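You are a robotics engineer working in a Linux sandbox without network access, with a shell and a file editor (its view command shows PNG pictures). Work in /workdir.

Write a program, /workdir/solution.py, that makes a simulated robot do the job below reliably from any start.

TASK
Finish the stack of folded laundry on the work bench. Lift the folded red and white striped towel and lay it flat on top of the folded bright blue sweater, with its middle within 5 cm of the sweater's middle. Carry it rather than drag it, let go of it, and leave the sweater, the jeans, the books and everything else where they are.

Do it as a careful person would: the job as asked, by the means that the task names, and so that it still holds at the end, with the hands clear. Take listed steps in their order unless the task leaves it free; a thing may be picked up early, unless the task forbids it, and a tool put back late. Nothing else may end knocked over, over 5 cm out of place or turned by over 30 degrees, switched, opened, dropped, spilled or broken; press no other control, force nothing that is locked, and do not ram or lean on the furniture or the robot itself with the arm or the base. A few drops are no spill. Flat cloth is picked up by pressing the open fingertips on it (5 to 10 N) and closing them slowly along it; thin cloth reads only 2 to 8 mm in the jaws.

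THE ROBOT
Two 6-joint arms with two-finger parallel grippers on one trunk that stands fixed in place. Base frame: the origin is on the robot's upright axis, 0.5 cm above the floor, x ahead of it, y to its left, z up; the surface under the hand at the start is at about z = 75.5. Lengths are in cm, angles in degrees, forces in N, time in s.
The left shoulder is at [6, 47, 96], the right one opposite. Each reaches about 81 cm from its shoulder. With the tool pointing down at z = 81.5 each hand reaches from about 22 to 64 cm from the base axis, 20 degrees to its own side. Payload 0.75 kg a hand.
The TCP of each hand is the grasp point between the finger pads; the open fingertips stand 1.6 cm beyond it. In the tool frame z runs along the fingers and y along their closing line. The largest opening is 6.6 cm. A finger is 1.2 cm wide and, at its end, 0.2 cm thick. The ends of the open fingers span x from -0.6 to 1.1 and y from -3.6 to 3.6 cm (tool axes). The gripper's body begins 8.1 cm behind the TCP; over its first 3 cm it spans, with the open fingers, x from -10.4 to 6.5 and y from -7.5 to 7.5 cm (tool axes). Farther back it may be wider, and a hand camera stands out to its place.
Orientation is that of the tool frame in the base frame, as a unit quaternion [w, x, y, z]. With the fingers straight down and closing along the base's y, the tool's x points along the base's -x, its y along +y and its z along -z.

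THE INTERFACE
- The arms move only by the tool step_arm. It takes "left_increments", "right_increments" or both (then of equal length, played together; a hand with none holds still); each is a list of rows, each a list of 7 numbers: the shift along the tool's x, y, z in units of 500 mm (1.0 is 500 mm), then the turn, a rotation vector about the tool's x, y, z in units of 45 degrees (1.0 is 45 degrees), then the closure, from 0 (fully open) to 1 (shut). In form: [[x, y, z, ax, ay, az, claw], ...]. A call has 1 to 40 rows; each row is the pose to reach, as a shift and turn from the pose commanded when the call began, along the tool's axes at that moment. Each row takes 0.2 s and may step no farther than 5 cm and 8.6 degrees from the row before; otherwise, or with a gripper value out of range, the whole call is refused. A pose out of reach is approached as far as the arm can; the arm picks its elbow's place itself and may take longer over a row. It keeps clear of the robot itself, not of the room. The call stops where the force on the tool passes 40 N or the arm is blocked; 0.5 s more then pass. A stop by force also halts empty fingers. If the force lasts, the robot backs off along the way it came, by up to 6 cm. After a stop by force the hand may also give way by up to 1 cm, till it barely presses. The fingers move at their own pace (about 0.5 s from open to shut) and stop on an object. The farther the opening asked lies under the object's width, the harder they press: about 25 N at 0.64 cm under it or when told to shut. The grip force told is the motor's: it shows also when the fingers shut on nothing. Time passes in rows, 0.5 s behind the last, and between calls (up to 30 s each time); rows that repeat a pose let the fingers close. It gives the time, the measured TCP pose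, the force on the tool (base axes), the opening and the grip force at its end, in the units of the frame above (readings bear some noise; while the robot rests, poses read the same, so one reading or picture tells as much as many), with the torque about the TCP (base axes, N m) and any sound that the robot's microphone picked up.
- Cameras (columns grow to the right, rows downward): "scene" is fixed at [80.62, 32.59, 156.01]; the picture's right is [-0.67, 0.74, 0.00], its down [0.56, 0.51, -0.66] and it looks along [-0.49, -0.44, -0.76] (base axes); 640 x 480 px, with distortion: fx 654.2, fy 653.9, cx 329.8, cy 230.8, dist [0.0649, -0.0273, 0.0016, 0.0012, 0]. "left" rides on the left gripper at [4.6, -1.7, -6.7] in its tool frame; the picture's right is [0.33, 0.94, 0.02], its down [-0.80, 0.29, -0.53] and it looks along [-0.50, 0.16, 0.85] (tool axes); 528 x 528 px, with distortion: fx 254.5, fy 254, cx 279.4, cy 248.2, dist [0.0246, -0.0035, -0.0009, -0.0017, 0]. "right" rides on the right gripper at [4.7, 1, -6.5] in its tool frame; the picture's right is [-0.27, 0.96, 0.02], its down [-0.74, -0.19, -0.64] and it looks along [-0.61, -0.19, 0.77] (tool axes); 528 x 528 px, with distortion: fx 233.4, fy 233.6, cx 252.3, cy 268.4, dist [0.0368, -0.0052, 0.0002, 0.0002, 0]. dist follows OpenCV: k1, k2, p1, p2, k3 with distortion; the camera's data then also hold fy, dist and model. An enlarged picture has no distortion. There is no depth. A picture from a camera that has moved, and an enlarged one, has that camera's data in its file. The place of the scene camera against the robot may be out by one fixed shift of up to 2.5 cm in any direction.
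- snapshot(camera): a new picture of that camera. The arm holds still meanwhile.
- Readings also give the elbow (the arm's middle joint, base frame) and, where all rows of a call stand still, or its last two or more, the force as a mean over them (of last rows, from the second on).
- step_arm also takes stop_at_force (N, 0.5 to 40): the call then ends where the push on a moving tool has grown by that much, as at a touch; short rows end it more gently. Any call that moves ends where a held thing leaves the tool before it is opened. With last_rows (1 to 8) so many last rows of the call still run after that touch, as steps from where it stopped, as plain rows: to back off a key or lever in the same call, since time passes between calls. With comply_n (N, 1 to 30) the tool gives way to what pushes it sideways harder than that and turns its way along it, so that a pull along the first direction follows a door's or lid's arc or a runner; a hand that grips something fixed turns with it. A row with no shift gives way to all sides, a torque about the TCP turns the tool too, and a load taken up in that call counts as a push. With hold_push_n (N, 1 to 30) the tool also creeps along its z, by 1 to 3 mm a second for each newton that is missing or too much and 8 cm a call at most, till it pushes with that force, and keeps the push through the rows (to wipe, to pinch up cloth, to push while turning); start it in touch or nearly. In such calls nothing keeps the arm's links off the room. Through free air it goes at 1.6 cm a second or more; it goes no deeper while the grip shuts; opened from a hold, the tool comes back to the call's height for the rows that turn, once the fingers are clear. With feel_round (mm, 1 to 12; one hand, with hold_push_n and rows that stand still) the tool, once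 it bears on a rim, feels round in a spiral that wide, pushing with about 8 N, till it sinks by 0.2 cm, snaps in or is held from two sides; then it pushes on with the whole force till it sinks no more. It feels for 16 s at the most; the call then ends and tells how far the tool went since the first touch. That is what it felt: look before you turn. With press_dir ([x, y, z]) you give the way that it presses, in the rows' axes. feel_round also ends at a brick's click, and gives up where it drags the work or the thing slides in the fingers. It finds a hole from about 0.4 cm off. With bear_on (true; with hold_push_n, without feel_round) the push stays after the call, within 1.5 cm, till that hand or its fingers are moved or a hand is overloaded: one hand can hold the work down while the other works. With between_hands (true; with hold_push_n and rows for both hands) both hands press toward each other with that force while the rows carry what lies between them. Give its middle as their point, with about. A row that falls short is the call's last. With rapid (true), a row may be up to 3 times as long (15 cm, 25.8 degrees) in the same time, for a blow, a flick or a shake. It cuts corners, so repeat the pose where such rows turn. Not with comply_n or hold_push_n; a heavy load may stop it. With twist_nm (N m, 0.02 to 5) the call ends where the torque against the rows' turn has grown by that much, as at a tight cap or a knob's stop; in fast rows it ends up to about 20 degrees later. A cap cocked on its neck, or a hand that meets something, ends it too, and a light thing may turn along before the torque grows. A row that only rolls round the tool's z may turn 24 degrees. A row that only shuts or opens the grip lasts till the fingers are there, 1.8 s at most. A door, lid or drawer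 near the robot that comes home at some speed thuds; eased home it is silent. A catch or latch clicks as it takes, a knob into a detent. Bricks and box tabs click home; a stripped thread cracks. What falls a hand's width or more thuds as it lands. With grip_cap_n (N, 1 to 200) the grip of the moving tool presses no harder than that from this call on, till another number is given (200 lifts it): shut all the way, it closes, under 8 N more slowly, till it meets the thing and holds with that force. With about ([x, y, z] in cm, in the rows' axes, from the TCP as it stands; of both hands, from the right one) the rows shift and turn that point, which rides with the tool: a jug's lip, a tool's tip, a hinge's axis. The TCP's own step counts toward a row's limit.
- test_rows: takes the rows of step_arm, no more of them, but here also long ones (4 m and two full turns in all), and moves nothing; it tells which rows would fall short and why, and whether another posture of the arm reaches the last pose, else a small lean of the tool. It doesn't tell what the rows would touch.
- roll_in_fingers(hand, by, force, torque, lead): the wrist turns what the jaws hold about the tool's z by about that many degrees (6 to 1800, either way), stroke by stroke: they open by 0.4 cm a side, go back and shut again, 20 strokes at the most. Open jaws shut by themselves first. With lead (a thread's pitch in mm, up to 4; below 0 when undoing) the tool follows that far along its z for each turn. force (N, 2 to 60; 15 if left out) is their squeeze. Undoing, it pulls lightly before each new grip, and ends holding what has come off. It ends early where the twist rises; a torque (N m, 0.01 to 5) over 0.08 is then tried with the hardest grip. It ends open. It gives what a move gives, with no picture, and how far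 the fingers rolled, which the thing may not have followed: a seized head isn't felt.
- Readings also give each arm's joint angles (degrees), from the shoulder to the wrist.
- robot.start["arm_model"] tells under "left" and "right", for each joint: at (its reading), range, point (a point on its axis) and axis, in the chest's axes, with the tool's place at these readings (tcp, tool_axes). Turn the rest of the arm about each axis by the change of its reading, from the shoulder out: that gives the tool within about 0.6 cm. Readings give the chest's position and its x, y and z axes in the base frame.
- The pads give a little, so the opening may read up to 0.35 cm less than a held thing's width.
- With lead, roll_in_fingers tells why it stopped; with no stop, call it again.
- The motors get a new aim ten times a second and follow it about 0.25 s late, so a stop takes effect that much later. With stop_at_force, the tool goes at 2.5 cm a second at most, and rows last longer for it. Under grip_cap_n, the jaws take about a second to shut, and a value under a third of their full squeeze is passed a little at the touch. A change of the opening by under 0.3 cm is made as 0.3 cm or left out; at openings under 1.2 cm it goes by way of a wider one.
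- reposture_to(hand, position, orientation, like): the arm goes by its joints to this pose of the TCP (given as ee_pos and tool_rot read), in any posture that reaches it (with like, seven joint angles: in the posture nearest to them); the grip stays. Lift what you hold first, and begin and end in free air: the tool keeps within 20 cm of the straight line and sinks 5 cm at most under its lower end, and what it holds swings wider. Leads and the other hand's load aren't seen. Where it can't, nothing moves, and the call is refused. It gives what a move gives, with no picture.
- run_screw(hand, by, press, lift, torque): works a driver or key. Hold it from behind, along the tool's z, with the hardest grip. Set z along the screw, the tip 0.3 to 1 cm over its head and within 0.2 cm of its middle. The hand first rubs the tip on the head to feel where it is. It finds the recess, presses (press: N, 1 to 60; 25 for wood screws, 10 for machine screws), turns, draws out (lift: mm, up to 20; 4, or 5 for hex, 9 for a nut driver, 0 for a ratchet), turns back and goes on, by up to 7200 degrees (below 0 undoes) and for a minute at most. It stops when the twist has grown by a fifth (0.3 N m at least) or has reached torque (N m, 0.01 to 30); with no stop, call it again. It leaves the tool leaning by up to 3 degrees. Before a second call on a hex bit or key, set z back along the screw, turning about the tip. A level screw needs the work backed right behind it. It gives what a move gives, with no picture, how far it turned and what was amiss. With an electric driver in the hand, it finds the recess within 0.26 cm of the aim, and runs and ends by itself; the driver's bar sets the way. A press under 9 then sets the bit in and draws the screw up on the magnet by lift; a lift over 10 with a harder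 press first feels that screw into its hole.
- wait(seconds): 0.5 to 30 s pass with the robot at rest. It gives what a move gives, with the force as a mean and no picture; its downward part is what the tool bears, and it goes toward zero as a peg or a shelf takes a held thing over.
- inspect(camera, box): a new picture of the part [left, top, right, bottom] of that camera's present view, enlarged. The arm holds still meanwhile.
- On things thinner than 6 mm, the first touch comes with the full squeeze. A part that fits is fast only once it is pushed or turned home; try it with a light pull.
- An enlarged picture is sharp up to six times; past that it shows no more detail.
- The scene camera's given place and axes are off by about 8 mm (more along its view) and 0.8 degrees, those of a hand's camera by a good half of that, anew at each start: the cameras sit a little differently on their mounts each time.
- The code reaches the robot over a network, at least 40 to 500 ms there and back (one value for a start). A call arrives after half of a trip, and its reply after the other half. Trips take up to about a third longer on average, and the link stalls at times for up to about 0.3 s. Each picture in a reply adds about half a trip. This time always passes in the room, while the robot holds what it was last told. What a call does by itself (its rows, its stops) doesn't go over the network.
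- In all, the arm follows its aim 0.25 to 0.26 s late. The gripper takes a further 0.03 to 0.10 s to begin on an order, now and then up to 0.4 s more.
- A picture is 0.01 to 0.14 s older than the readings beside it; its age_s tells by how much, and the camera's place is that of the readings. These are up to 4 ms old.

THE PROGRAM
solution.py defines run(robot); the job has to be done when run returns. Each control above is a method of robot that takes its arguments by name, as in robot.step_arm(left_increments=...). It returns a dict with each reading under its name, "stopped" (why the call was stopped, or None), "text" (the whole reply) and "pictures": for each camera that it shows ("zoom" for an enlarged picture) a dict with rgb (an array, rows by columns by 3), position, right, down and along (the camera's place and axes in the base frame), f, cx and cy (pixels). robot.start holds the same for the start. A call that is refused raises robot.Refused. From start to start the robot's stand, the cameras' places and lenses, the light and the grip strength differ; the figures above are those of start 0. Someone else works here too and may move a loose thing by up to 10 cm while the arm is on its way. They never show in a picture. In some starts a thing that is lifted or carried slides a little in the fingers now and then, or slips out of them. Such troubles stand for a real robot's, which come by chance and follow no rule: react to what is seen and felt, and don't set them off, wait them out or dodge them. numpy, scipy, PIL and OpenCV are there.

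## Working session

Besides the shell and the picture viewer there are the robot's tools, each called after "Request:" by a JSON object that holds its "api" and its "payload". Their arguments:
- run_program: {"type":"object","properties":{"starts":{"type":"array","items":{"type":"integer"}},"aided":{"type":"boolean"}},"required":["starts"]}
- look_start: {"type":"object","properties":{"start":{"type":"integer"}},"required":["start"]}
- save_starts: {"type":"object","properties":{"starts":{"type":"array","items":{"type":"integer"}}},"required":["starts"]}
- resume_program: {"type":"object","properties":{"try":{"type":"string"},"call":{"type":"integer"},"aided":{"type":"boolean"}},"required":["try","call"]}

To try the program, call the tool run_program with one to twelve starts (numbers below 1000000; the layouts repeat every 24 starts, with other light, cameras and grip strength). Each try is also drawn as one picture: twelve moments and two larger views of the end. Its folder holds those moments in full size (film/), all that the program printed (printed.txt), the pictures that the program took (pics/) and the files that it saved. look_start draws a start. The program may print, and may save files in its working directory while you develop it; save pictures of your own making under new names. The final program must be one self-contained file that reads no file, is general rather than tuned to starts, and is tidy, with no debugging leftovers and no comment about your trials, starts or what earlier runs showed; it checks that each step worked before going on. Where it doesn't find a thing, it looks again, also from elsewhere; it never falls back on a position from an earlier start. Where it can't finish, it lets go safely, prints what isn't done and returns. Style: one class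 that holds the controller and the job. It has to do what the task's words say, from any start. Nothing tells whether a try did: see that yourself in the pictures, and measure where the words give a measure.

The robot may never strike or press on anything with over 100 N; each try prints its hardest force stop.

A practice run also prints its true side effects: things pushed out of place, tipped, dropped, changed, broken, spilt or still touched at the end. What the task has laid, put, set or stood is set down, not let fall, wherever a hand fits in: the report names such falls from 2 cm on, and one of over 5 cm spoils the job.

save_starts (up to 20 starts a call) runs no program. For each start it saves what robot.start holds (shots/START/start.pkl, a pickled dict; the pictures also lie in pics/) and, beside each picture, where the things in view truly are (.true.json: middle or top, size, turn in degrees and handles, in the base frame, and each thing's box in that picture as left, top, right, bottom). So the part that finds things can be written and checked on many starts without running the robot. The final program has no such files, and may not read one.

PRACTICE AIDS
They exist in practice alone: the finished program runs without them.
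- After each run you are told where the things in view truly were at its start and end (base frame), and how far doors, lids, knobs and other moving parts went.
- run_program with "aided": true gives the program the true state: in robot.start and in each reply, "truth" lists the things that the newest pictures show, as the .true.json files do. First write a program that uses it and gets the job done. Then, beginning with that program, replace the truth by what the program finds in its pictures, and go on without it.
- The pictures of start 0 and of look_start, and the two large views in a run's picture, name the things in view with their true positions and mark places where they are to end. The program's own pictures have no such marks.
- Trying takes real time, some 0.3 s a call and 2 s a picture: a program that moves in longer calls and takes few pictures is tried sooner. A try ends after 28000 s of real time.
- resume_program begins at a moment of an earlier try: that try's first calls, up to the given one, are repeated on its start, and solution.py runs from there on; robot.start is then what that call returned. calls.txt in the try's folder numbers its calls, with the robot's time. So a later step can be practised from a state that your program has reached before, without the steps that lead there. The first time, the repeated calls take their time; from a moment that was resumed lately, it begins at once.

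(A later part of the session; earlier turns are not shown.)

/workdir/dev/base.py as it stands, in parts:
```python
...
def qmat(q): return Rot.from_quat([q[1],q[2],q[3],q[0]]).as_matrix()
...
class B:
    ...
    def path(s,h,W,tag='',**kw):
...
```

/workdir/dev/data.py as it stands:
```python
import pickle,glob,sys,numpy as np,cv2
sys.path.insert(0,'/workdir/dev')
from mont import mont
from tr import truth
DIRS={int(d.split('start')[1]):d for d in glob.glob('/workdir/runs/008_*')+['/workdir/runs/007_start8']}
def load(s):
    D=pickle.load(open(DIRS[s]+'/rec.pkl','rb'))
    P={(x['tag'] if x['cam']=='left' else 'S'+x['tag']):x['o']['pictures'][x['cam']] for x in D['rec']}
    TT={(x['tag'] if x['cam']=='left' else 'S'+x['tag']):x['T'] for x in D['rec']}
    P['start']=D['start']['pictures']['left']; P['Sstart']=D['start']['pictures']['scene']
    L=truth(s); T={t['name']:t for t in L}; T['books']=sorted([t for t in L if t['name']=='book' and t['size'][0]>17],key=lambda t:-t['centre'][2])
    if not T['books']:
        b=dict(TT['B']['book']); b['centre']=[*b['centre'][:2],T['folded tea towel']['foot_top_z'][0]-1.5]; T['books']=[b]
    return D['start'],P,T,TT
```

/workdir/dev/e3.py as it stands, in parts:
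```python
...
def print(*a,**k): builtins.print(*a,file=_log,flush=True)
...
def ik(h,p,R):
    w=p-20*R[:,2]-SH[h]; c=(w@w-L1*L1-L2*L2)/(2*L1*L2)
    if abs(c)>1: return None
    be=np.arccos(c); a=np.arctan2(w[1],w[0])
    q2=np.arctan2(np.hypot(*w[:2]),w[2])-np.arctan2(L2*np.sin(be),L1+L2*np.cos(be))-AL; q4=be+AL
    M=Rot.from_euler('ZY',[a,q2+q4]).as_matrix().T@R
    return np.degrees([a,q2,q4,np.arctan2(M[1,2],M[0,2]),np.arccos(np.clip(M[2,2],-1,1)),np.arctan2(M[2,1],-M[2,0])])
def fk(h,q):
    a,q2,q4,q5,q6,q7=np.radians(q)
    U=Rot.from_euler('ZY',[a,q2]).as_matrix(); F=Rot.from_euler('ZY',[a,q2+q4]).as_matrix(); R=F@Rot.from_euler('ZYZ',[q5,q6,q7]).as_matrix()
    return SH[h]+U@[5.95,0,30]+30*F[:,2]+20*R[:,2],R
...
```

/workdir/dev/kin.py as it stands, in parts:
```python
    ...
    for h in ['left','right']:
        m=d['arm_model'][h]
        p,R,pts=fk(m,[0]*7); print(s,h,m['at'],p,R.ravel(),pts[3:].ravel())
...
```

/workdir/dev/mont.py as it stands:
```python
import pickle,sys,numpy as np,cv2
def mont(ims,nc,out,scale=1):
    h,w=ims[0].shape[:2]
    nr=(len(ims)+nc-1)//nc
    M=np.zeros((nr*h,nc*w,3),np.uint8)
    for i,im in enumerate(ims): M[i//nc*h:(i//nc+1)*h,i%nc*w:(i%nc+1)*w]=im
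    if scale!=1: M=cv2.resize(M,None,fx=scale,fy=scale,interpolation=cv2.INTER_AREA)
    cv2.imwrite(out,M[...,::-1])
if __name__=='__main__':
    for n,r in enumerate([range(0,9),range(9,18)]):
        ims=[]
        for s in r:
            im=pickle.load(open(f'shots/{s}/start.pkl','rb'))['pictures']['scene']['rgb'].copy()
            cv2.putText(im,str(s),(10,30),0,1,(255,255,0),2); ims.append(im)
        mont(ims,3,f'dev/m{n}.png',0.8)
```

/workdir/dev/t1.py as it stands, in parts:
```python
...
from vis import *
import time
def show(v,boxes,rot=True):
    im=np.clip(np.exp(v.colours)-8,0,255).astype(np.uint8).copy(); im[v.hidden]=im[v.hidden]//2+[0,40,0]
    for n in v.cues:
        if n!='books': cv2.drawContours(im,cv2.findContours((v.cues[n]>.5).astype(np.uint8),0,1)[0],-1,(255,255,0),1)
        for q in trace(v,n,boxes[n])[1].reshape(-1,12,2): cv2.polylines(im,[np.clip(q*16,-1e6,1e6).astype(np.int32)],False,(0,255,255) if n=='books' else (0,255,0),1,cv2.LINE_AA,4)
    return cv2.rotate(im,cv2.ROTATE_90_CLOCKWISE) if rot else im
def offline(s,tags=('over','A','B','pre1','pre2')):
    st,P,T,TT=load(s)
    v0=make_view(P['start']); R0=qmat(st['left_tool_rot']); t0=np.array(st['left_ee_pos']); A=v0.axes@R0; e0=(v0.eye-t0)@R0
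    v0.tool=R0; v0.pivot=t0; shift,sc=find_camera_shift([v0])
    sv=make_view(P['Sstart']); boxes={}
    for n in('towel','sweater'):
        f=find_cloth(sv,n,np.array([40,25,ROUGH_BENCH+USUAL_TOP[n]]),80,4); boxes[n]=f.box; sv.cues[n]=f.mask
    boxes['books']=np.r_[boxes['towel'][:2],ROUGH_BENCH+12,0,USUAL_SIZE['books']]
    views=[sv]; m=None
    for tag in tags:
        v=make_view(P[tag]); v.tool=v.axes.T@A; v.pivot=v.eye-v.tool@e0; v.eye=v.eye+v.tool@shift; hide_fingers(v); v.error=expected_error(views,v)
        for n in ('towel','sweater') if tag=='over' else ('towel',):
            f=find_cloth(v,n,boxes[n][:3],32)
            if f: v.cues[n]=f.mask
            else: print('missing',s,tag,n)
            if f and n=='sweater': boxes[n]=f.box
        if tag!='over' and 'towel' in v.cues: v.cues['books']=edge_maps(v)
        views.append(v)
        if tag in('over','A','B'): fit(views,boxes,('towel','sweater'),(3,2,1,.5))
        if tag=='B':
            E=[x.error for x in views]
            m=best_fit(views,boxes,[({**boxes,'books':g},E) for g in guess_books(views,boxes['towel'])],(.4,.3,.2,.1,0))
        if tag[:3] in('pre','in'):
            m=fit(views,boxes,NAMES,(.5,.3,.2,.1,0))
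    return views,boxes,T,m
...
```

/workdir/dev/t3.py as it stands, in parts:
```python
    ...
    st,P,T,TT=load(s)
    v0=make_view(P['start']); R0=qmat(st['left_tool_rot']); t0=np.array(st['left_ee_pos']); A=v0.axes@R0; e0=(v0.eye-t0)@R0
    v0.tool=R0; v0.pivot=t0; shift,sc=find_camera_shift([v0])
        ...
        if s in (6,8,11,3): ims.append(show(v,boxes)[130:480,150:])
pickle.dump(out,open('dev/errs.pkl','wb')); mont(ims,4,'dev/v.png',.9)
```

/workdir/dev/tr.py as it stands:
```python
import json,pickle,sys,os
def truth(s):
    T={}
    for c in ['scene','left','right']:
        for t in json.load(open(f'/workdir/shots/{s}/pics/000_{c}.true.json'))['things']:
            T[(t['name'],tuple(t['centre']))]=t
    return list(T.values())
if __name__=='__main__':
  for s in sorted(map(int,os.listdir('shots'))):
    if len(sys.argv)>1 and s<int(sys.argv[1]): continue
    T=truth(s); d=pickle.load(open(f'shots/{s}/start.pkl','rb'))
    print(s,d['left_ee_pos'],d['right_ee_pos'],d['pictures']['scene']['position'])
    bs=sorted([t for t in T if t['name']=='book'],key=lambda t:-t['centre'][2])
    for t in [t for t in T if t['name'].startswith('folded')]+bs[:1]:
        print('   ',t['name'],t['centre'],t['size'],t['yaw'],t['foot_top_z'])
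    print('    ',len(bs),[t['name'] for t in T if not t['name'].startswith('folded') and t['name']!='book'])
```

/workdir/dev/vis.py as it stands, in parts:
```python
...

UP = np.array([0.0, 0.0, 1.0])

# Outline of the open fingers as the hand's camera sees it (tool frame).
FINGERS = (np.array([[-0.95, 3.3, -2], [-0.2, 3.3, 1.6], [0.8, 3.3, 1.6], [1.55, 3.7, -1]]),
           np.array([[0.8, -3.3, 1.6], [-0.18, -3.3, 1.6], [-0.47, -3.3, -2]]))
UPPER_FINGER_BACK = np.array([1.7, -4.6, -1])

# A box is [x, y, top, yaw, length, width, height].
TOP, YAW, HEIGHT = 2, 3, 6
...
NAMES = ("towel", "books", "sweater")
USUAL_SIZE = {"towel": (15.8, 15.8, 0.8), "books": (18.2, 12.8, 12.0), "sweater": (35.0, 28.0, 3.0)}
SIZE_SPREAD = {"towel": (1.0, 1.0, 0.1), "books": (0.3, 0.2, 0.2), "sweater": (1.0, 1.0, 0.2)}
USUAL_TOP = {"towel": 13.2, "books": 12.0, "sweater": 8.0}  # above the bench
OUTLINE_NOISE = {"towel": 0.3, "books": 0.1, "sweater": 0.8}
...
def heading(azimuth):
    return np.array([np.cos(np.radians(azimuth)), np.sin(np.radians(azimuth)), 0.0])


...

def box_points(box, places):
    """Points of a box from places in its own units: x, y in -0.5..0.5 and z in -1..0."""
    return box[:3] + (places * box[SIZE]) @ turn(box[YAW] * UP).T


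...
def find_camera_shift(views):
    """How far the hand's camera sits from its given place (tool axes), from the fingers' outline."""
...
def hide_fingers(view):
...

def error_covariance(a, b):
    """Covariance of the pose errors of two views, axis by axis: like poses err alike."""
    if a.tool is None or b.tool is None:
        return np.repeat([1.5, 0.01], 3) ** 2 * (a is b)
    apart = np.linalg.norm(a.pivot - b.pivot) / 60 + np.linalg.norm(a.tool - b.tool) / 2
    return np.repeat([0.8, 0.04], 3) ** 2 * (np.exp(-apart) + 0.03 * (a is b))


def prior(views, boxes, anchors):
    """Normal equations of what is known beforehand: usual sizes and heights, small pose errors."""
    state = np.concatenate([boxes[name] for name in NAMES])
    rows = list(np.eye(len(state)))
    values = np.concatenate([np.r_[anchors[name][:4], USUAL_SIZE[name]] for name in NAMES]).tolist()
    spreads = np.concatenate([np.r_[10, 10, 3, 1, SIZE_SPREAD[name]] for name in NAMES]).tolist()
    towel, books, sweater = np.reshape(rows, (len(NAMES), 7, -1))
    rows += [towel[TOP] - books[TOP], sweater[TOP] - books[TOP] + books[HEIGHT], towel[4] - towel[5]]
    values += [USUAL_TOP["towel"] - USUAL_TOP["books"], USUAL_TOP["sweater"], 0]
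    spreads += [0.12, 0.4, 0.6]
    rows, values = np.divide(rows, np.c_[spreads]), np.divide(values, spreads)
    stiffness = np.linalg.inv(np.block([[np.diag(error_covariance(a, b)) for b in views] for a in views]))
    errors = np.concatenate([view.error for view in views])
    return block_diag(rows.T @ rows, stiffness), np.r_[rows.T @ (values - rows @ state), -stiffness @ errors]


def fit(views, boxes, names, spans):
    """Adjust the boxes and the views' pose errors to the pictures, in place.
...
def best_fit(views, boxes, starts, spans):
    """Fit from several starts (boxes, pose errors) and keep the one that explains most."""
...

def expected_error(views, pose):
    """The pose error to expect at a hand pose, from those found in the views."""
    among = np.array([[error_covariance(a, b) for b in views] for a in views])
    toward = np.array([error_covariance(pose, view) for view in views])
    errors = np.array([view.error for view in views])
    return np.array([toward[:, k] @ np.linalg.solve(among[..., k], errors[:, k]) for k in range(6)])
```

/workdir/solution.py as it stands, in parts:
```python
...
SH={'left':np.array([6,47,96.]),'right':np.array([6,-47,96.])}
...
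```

View /workdir/dev/v.png

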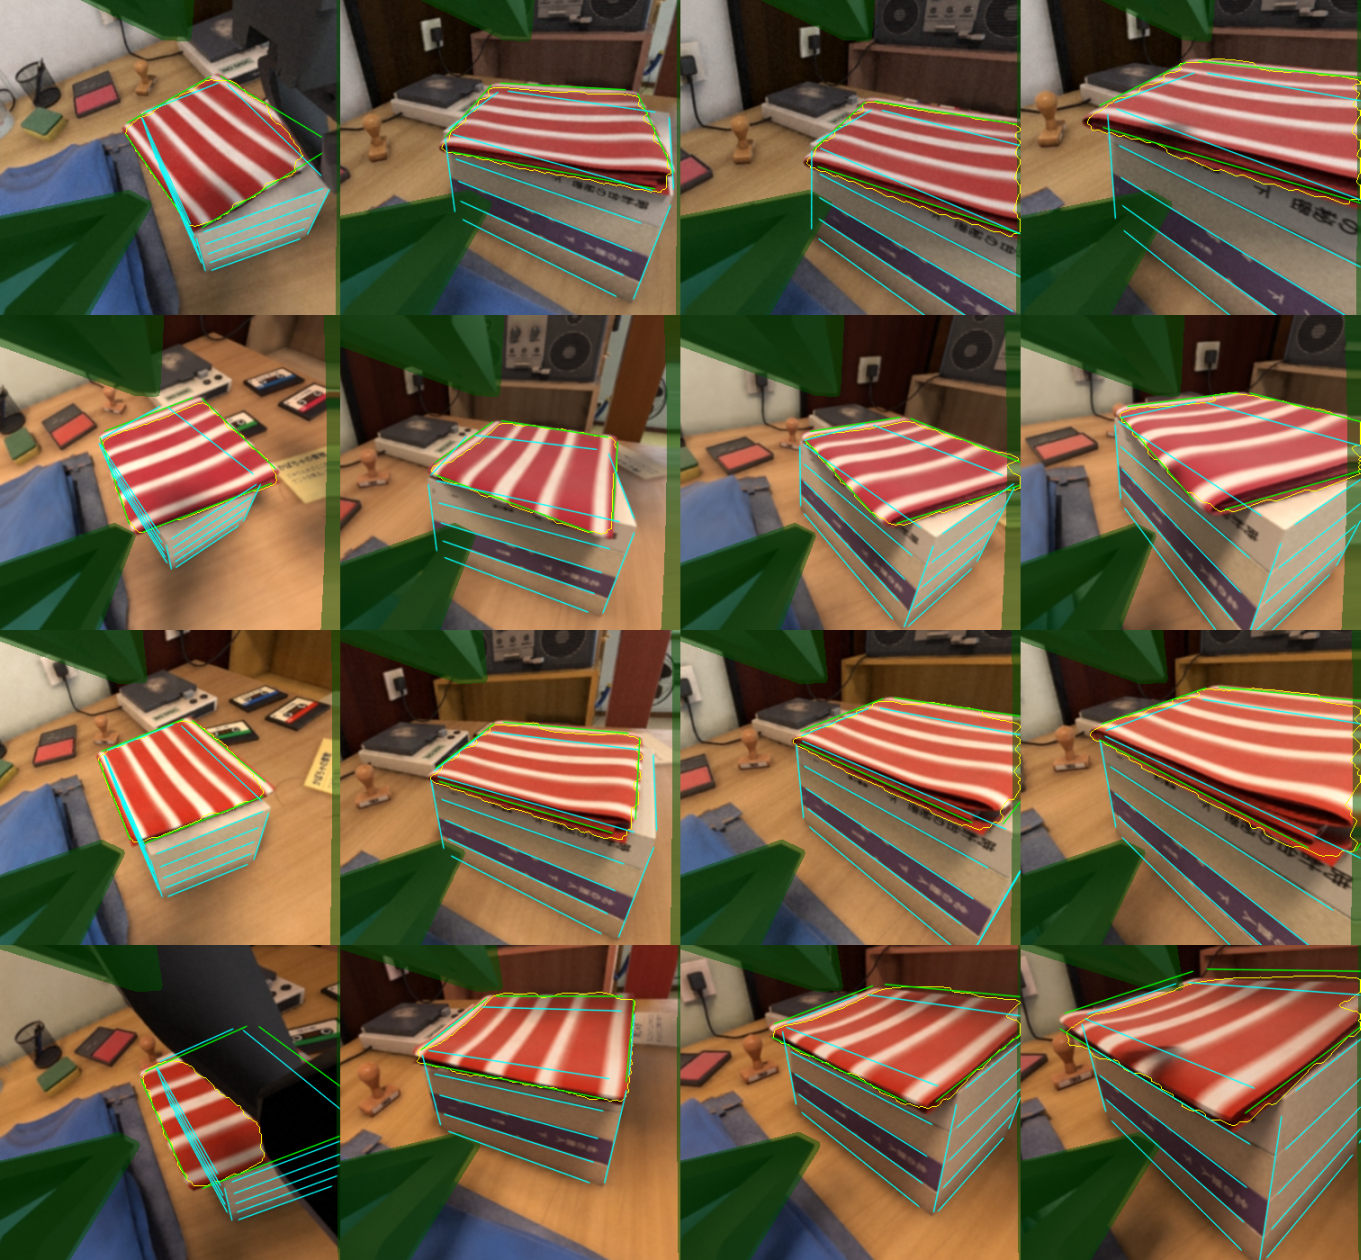

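```bash
cd /workdir; cat > dev/t4.py <<'E'
import sys; sys.path.insert(0,'dev')
from data import *
from base import *
from scipy.optimize import minimize
exec('\n'.join(open('dev/e3.py').read().split('\n')[3:15]))
E=pickle.load(open('dev/errs.pkl','rb'))
bad={(2,'pre2'),(4,'pre1'),(7,'B'),(7,'pre2'),(23,'A')}
E=[e for e in E if e[:2] not in bad]
def jac(p,R):
    q=ik('left',p,R); J=[]
    for k in range(6):
        d=np.zeros(6); d[k]=.01; p1,R1=fk('left',q+d); p0,R0=fk('left',q); J.append(np.r_[p1-p0,Rot.from_matrix(R1@R0.T).as_rotvec()]/.01)
    return np.array(J).T
G=[]
for s in sorted(DIRS):
    e=[x for x in E if x[0]==s]; st=load(s)[0]
    P=[(x[2],x[3]) for x in e]+[(np.array(st['left_ee_pos'])*[1,1,0]+[0,0,85],qmat(st['left_tool_rot']))]
    G.append((np.vstack([jac(*p) for p in P]),np.concatenate([x[4] for x in e]),P,s))
def cov(h,J,P,mode):
    n=len(P); T=np.tile(np.eye(6)[:,:3],(n,1)); TT=np.vstack([np.r_[R,np.zeros((3,3))] for _,R in P])
    ap=np.array([[np.linalg.norm(a[0]-b[0])/60+np.linalg.norm(a[1]-b[1])/2 for b in P] for a in P])
    C=(J*h[:6]**2)@J.T*(mode>0)+h[6]**2*T@T.T+h[7]**2*TT@TT.T+np.kron(np.exp(-ap/h[12]),np.diag(np.repeat([h[8],np.radians(h[9])],3)**2))+np.kron(np.eye(n),np.diag(np.repeat([h[10],np.radians(h[11])],3)**2))
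    if mode==2: i=slice(-6,-3); C=C-C[:,i]@np.linalg.solve(C[i,i]+h[13]**2*np.eye(3),C[i])
    return C[:-6,:-6]
def nll(x,mode):
    t=0
    for J,y,P,_ in G:
        C=cov(np.exp(x),J,P,mode); t+=y@np.linalg.solve(C,y)+np.linalg.slogdet(C)[1]
    return t/2+.05*x@x
for mode in (0,1,2):
    r=minimize(nll,np.log([1,1,1,2,2,2,.5,.3,.3,1,.2,.5,1,.5]),args=(mode,),method='L-BFGS-B'); print(mode,round(r.fun,1),np.exp(r.x))
h=np.exp(r.x)
for J,y,P,s in G:
    a=np.linalg.solve(cov(h,J,P,1),y); print(s,h[:6]**2*(J[:-6].T@a),h[6]**2*a.reshape(-1,6)[:,:3].sum(0))
E
time python dev/t4.py
```

```text
0 -486.7 [1.   1.   1.   1.   1.   1.   0.08 0.11 0.74 1.97 0.16 0.07 1.59 1.  ]
1 -551.5 [0.75 0.08 0.09 2.46 1.13 1.65 0.08 0.16 0.34 0.8  0.23 0.35 1.06 1.  ]
2 -566.4 [0.77 0.1  0.11 7.43 2.53 1.62 0.23 0.19 0.2  0.86 0.26 0.37 1.44 0.06]
0 [-0.09 -0.   -0.01  0.95  1.73 -0.42] [ 0.19 -0.14  0.12]
1 [-1.12  0.04  0.01  4.46  0.58 -0.21] [ 0.08 -0.26 -0.02]
2 [-0.5  -0.01 -0.01  2.75  1.08 -0.27] [ 0.09 -0.1   0.1 ]
3 [ 0.35 -0.01 -0.02 -0.76  0.6   1.02] [-0.    0.02  0.12]
4 [ 0.08 -0.05 -0.03 -1.08  0.96  1.01] [0.01 0.13 0.08]
5 [-0.21 -0.04 -0.02  0.18  0.27 -0.45] [0.16 0.02 0.15]
6 [ 1.23 -0.    0.01 -3.94  0.11 -0.06] [-0.02  0.14  0.12]
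7 [-1.14  0.01 -0.    3.91  0.88 -0.05] [ 0.02 -0.17  0.03]
8 [ 0.18  0.01  0.02 -1.7  -2.62 -0.15] [-0.13  0.16  0.09]
9 [ 0.45  0.01 -0.   -0.58  1.57 -1.89] [ 0.1  -0.11  0.01]
11 [-0.95  0.02  0.01  3.41 -0.96 -1.83] [-0.09 -0.12  0.04]
12 [-0.68 -0.01 -0.04  2.29  0.75  4.24] [ 0.13 -0.04  0.12]
23 [-0.19 -0.   -0.    0.99  0.82 -0.94] [ 0.03 -0.02  0.05]
real	0m7.586s
user	0m13.687s
sys	0m0.165s
```

```bash
cd /workdir
python - <<'E'
import pickle
st=pickle.load(open('shots/0/start.pkl','rb')); print([j['range'] for j in st['arm_model']['right']['joints']] if 'joints' in st['arm_model']['right'] else st['arm_model']['right'])
s=open('dev/vis.py').read()
a=s.index('def error_covariance'); b=s.index('def prior')
s=s[:a]+'''def error_covariance(a, b):
    """Covariance of two views' pose errors. The hand's come mostly from fixed offsets of its joints."""
    if a.tool is None or b.tool is None:
        return np.diag(np.repeat([1.6, 0.012], 3) ** 2) * (a.tool is b.tool) * (1 + 1e-4 * (a is b))
    apart = np.linalg.norm(a.pivot - b.pivot) / 60 + np.linalg.norm(a.tool - b.tool) / 2
    rest = np.diag(np.repeat([0.4, 0.016], 3) ** 2) * (np.exp(-apart) + 0.05 * (a is b))
    return a.jacobian * JOINT_SPREAD ** 2 @ b.jacobian.T + rest


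def covariances(some, others):
    return np.block([[error_covariance(a, b) for b in others] for a in some])


def expected_error(views, pose):
    """Mean and covariance of the error at a further pose, given the errors of the views."""
    toward = covariances([pose], views)
    gain = np.linalg.solve(covariances(views, views), toward.T).T
    return gain @ np.concatenate([v.error for v in views]), error_covariance(pose, pose) - gain @ toward.T


'''+s[b:]
s=s[:s.rindex('\n\ndef expected_error')]
s=s.replace("np.linalg.inv(np.block([[np.diag(error_covariance(a, b)) for b in views] for a in views]))","np.linalg.inv(covariances(views, views))")
s=s.replace('''UP = np.array([0.0, 0.0, 1.0])
''','''UP = np.array([0.0, 0.0, 1.0])

SHOULDERS = {"left": np.array([6.0, 47.0, 96.0]), "right": np.array([6.0, -47.0, 96.0])}
UPPER_ARM = np.array([5.95, 0.0, 30.0])
FOREARM = 30.0
WRIST_TO_TCP = 20.0
JOINT_SPREAD = np.array([0.8, 0.3, 0.3, 3.0, 2.0, 2.0])  # between a joint's reading and its true angle
''')
s=s.replace('''def box_points''','''def angle_between(a, b):
    return np.degrees(Rotation.from_matrix(a.T @ b).magnitude())


def tool_axes(azimuth, pitch):
    """Fingers pointing to `azimuth` and `pitch` below level, one jaw above the other."""
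    along = np.cos(np.radians(pitch)) * heading(azimuth) - np.sin(np.radians(pitch)) * UP
    side = heading(azimuth - 90)
    return np.column_stack([side, np.cross(along, side), along])


def joints_for(position, tool):
    """The left arm's six joint angles for a pose; out of reach, the elbow comes out straight."""
    wrist = position - WRIST_TO_TCP * tool[:, 2] - SHOULDERS["left"]
    upper, crank = np.linalg.norm(UPPER_ARM), np.arctan2(UPPER_ARM[0], UPPER_ARM[2])
    bend = np.arccos(np.clip((wrist @ wrist - upper ** 2 - FOREARM ** 2) / (2 * upper * FOREARM), -1, 1))
    swing = np.arctan2(wrist[1], wrist[0])
    lean = (np.arctan2(np.hypot(*wrist[:2]), wrist[2])
            - np.arctan2(FOREARM * np.sin(bend), upper + FOREARM * np.cos(bend)))
    rest = Rotation.from_euler("ZY", [swing, lean + bend]).as_matrix().T @ tool
    return np.degrees([swing, lean - crank, bend + crank, np.arctan2(rest[1, 2], rest[0, 2]),
                       np.arccos(np.clip(rest[2, 2], -1, 1)), np.arctan2(rest[2, 1], -rest[2, 0])])


def pose_at(joints):
    swing, lean, elbow, *wrist = np.radians(joints)
    upper = Rotation.from_euler("ZY", [swing, lean]).as_matrix()
    fore = Rotation.from_euler("ZY", [swing, lean + elbow]).as_matrix()
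    tool = fore @ Rotation.from_euler("ZYZ", wrist).as_matrix()
    return SHOULDERS["left"] + upper @ UPPER_ARM + FOREARM * fore[:, 2] + WRIST_TO_TCP * tool[:, 2], tool


def hand_pose(position, tool):
    """A pose of the left hand, with how it shifts and turns per degree of each joint."""
    joints = joints_for(position, tool)
    (origin, axes), *nudged = [pose_at(joints + nudge) for nudge in np.vstack([np.zeros(6), np.eye(6)])]
    columns = [np.r_[p - origin, Rotation.from_matrix(t @ axes.T).as_rotvec()] for p, t in nudged]
    return SimpleNamespace(pivot=position, tool=tool, jacobian=np.column_stack(columns))


def box_points''')
s=s.replace('"towel": (15.8, 15.8, 0.8)','"towel": (15.5, 15.5, 1.0)').replace('"sweater": (35.0, 28.0, 3.0)','"sweater": (33.5, 27.0, 3.0)').replace('"sweater": (1.0, 1.0, 0.2)','"sweater": (1.5, 1.5, 0.2)').replace('"towel": 13.2','"towel": 13.15')
open('dev/vis.py','w').write(s)
s=open('dev/t1.py').read()
s=s.replace("hide_fingers(v); v.error=expected_error(views,v)","hide_fingers(v); v.jacobian=hand_pose(v.pivot,v.tool).jacobian; v.error,C=expected_error(views,v)")
s=s.replace("(3,2,1,.5))","(5,3,2,1,.5))").replace("if f and n=='sweater': boxes[n]=f.box","if f and (n=='sweater' or tag=='A'): boxes[n]=f.box")
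s=s.replace("m=fit(views,boxes,NAMES,(.5,.3,.2,.1,0))","E=[x.error for x in views]; m=best_fit(views,boxes,[(dict(boxes),E[:-1]+[e]) for e in [v.error,*np.random.default_rng(0).multivariate_normal(v.error,C,5)]],(.5,.3,.2,.1,0))")
s=s.replace("v.eye=v.eye+v.tool@shift;","SH.append(find_camera_shift([v])[0]-shift) if 'sh' in sys.argv else 0; v.eye=v.eye+v.tool@shift;").replace("import time","import time; SH=[]")
s+="  if SH: print(np.std(SH,0),np.abs(SH).max(0),np.mean(SH,0))\n"
open('dev/t1.py','w').write(s)
E
python dev/t1.py sh
```

```text
{'at': [40.85, 8.67, 0.0, 83.73, -0.05, 88.39, 40.88], 'range': [[-175.0, 175.0], [-104.0, 70.0], [0.0, 0.0], [2.0, 178.0], [-175.0, 175.0], [-105.0, 126.0], [-175.0, 175.0]], 'point': [[6.0, -47.0, -4.81], [6.0, -47.0, 0.0], [6.0, -47.0, 0.0], [13.87, -40.19, 28.76], [28.99, -27.12, 27.92], [36.55, -20.59, 27.5], [36.44, -20.69, 17.03]], 'axis': [[0.0, 0.0, 1.0], [-0.6541, 0.7564, 0.0], [0.0, 0.0, 0.0], [-0.6541, 0.7564, 0.0], [0.7557, 0.6535, -0.042], [-0.6541, 0.7564, -0.0009], [-0.0099, -0.0097, -0.9999]], 'slides': [False, False, False, False, False, False, False], 'tcp': [36.36, -20.78, 7.53], 'tool_axes': [[-1.0, 0.0012, 0.0091], [0.0011, 1.0, -0.0097], [-0.0091, -0.0097, -0.9999]]}
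0 book [ 0.07  0.78 -0.31] -0.2 [18.3  12.66 12.15] towel [-0.57  0.31] 0.1 [-1.41 -1.4 ] sw [-0.96  0.64] -4.2 [33.37 26.11] [60, 114, 109, 86] 4.8
1 book [ 0.62  1.09 -0.03] 0.7 [18.24 12.79 11.98] towel [-0.02 -0.1 ] -0.5 [-0.53 -0.86] sw [-0.61  0.51] -4.1 [33.07 26.23] [82, 71, 105, 99] 4.9
2 book [0.75 0.81 0.01] 0.6 [18.36 12.76 11.99] towel [-0.22  0.48] -0.3 [-1.36 -1.54] sw [-5.87  0.18] -4.0 [33.51 26.22] [62, 112, 55, 42] 4.7
3 book [-0.32 -0.57 -0.03] -0.5 [18.33 12.79 12.04] towel [-0.3   0.39] -0.0 [-1.22 -1.35] sw [-1.21  0.38] -4.1 [33.19 25.99] [63, 66, 41, 36] 4.7
4 book [-0.51 -0.17 -0.35] -0.1 [18.28 12.82 11.97] towel [-0.14  0.2 ] -0.3 [-0.79 -1.23] sw [-0.43  0.1 ] -4.2 [33.13 26.32] [63, 67, 72, 65] 4.6
5 book [-0.17  0.06 -0.37] -0.6 [18.33 12.74 11.99] towel [-0.31  0.03] 0.1 [-0.88 -1.42] sw [-1.13  0.37] -4.1 [33.18 26.13] [57, 106, 77, 61] 4.7
6 book [-0.34 -0.87 -0.19] -1.1 [18.24 12.75 12.08] towel [-0.82  0.32] -0.1 [-1.9  -1.63] sw [-1.11 -0.25] -4.2 [32.9  26.35] [58, 57, 104, 92] 4.8
7 book [0.79 0.77 0.03] 0.6 [18.31 12.79 11.97] towel [-0.09  0.32] 0.2 [-1.03 -1.09] sw [-0.58  0.63] -4.0 [33.3  26.13] [100, 76, 103, 77] 4.7
8 book [ 0.23 -0.45 -0.1 ] -0.5 [18.27 12.68 12.08] towel [-0.36  0.34] -0.2 [-1.08 -1.57] sw [-3.05 -0.22] -4.2 [31.12 26.62] [69, 74, 73, 47] 4.7
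9 book [-0.12  0.29 -0.02] -0.0 [18.27 12.82 12.02] towel [-0.19  0.15] 0.2 [-0.63 -1.12] sw [-0.78 -0.06] -4.1 [33.27 26.53] [98, 62, 66, 59] 4.9
11 book [1.47 1.3  0.03] 0.0 [18.13 12.75 12.02] towel [-0.53  0.06] -0.8 [-1.61 -1.91] sw [-0.6   0.51] -4.1 [33.33 25.87] [35, 67, 99, 82] 4.8
12 book [-0.13  0.64 -0.24] 0.7 [18.3  12.78 12.  ] towel [-0.25  0.12] -1.2 [-1.19 -1.38] sw [-0.66 -0.58] -4.0 [32.89 26.18] [77, 68, 99, 111] 4.9
23 book [ 0.51  0.26 -0.45] 0.0 [18.17 12.75 11.99] towel [-0.2  -0.04] -1.5 [-1.13 -1.45] sw [-1.    0.58] -4.1 [32.72 26.17] [101, 76, 81, 56] 4.7
[0.27 0.28 0.5 ] [0.84 0.8  1.63] [ 0.09 -0.08 -0.17]
```

```bash
cd /workdir; python - <<'E'
import sys; sys.path.insert(0,'dev'); sys.argv.append('sh')
from t1 import *
import t1
ims=[]
for s in (2,8,6):
    SH.clear()
    views,boxes,T,m=offline(s); print(np.array(SH).round(2).tolist())
    ims+=[cv2.resize(show(views[0],boxes,False),(528,528)),show(views[1],boxes),show(views[2],boxes)]
mont(ims,3,'dev/v.png',.85)
E
```

```text
[[0.04, -0.03, 0.04], [0.1, 0.03, 0.07], [0.02, -0.0, -0.02], [0.03, -0.02, -0.09], [0.13, -0.13, -0.24]]
[[-0.01, 0.0, -0.01], [0.41, -0.48, -0.82], [-0.05, 0.04, 0.03], [0.5, -0.56, -0.93], [0.5, -0.57, -0.92]]
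[[0.01, 0.03, -0.03], [0.0, 0.03, 0.06], [-0.13, 0.22, 0.3], [-0.02, 0.1, 0.14], [0.25, -0.27, -0.56]]
```

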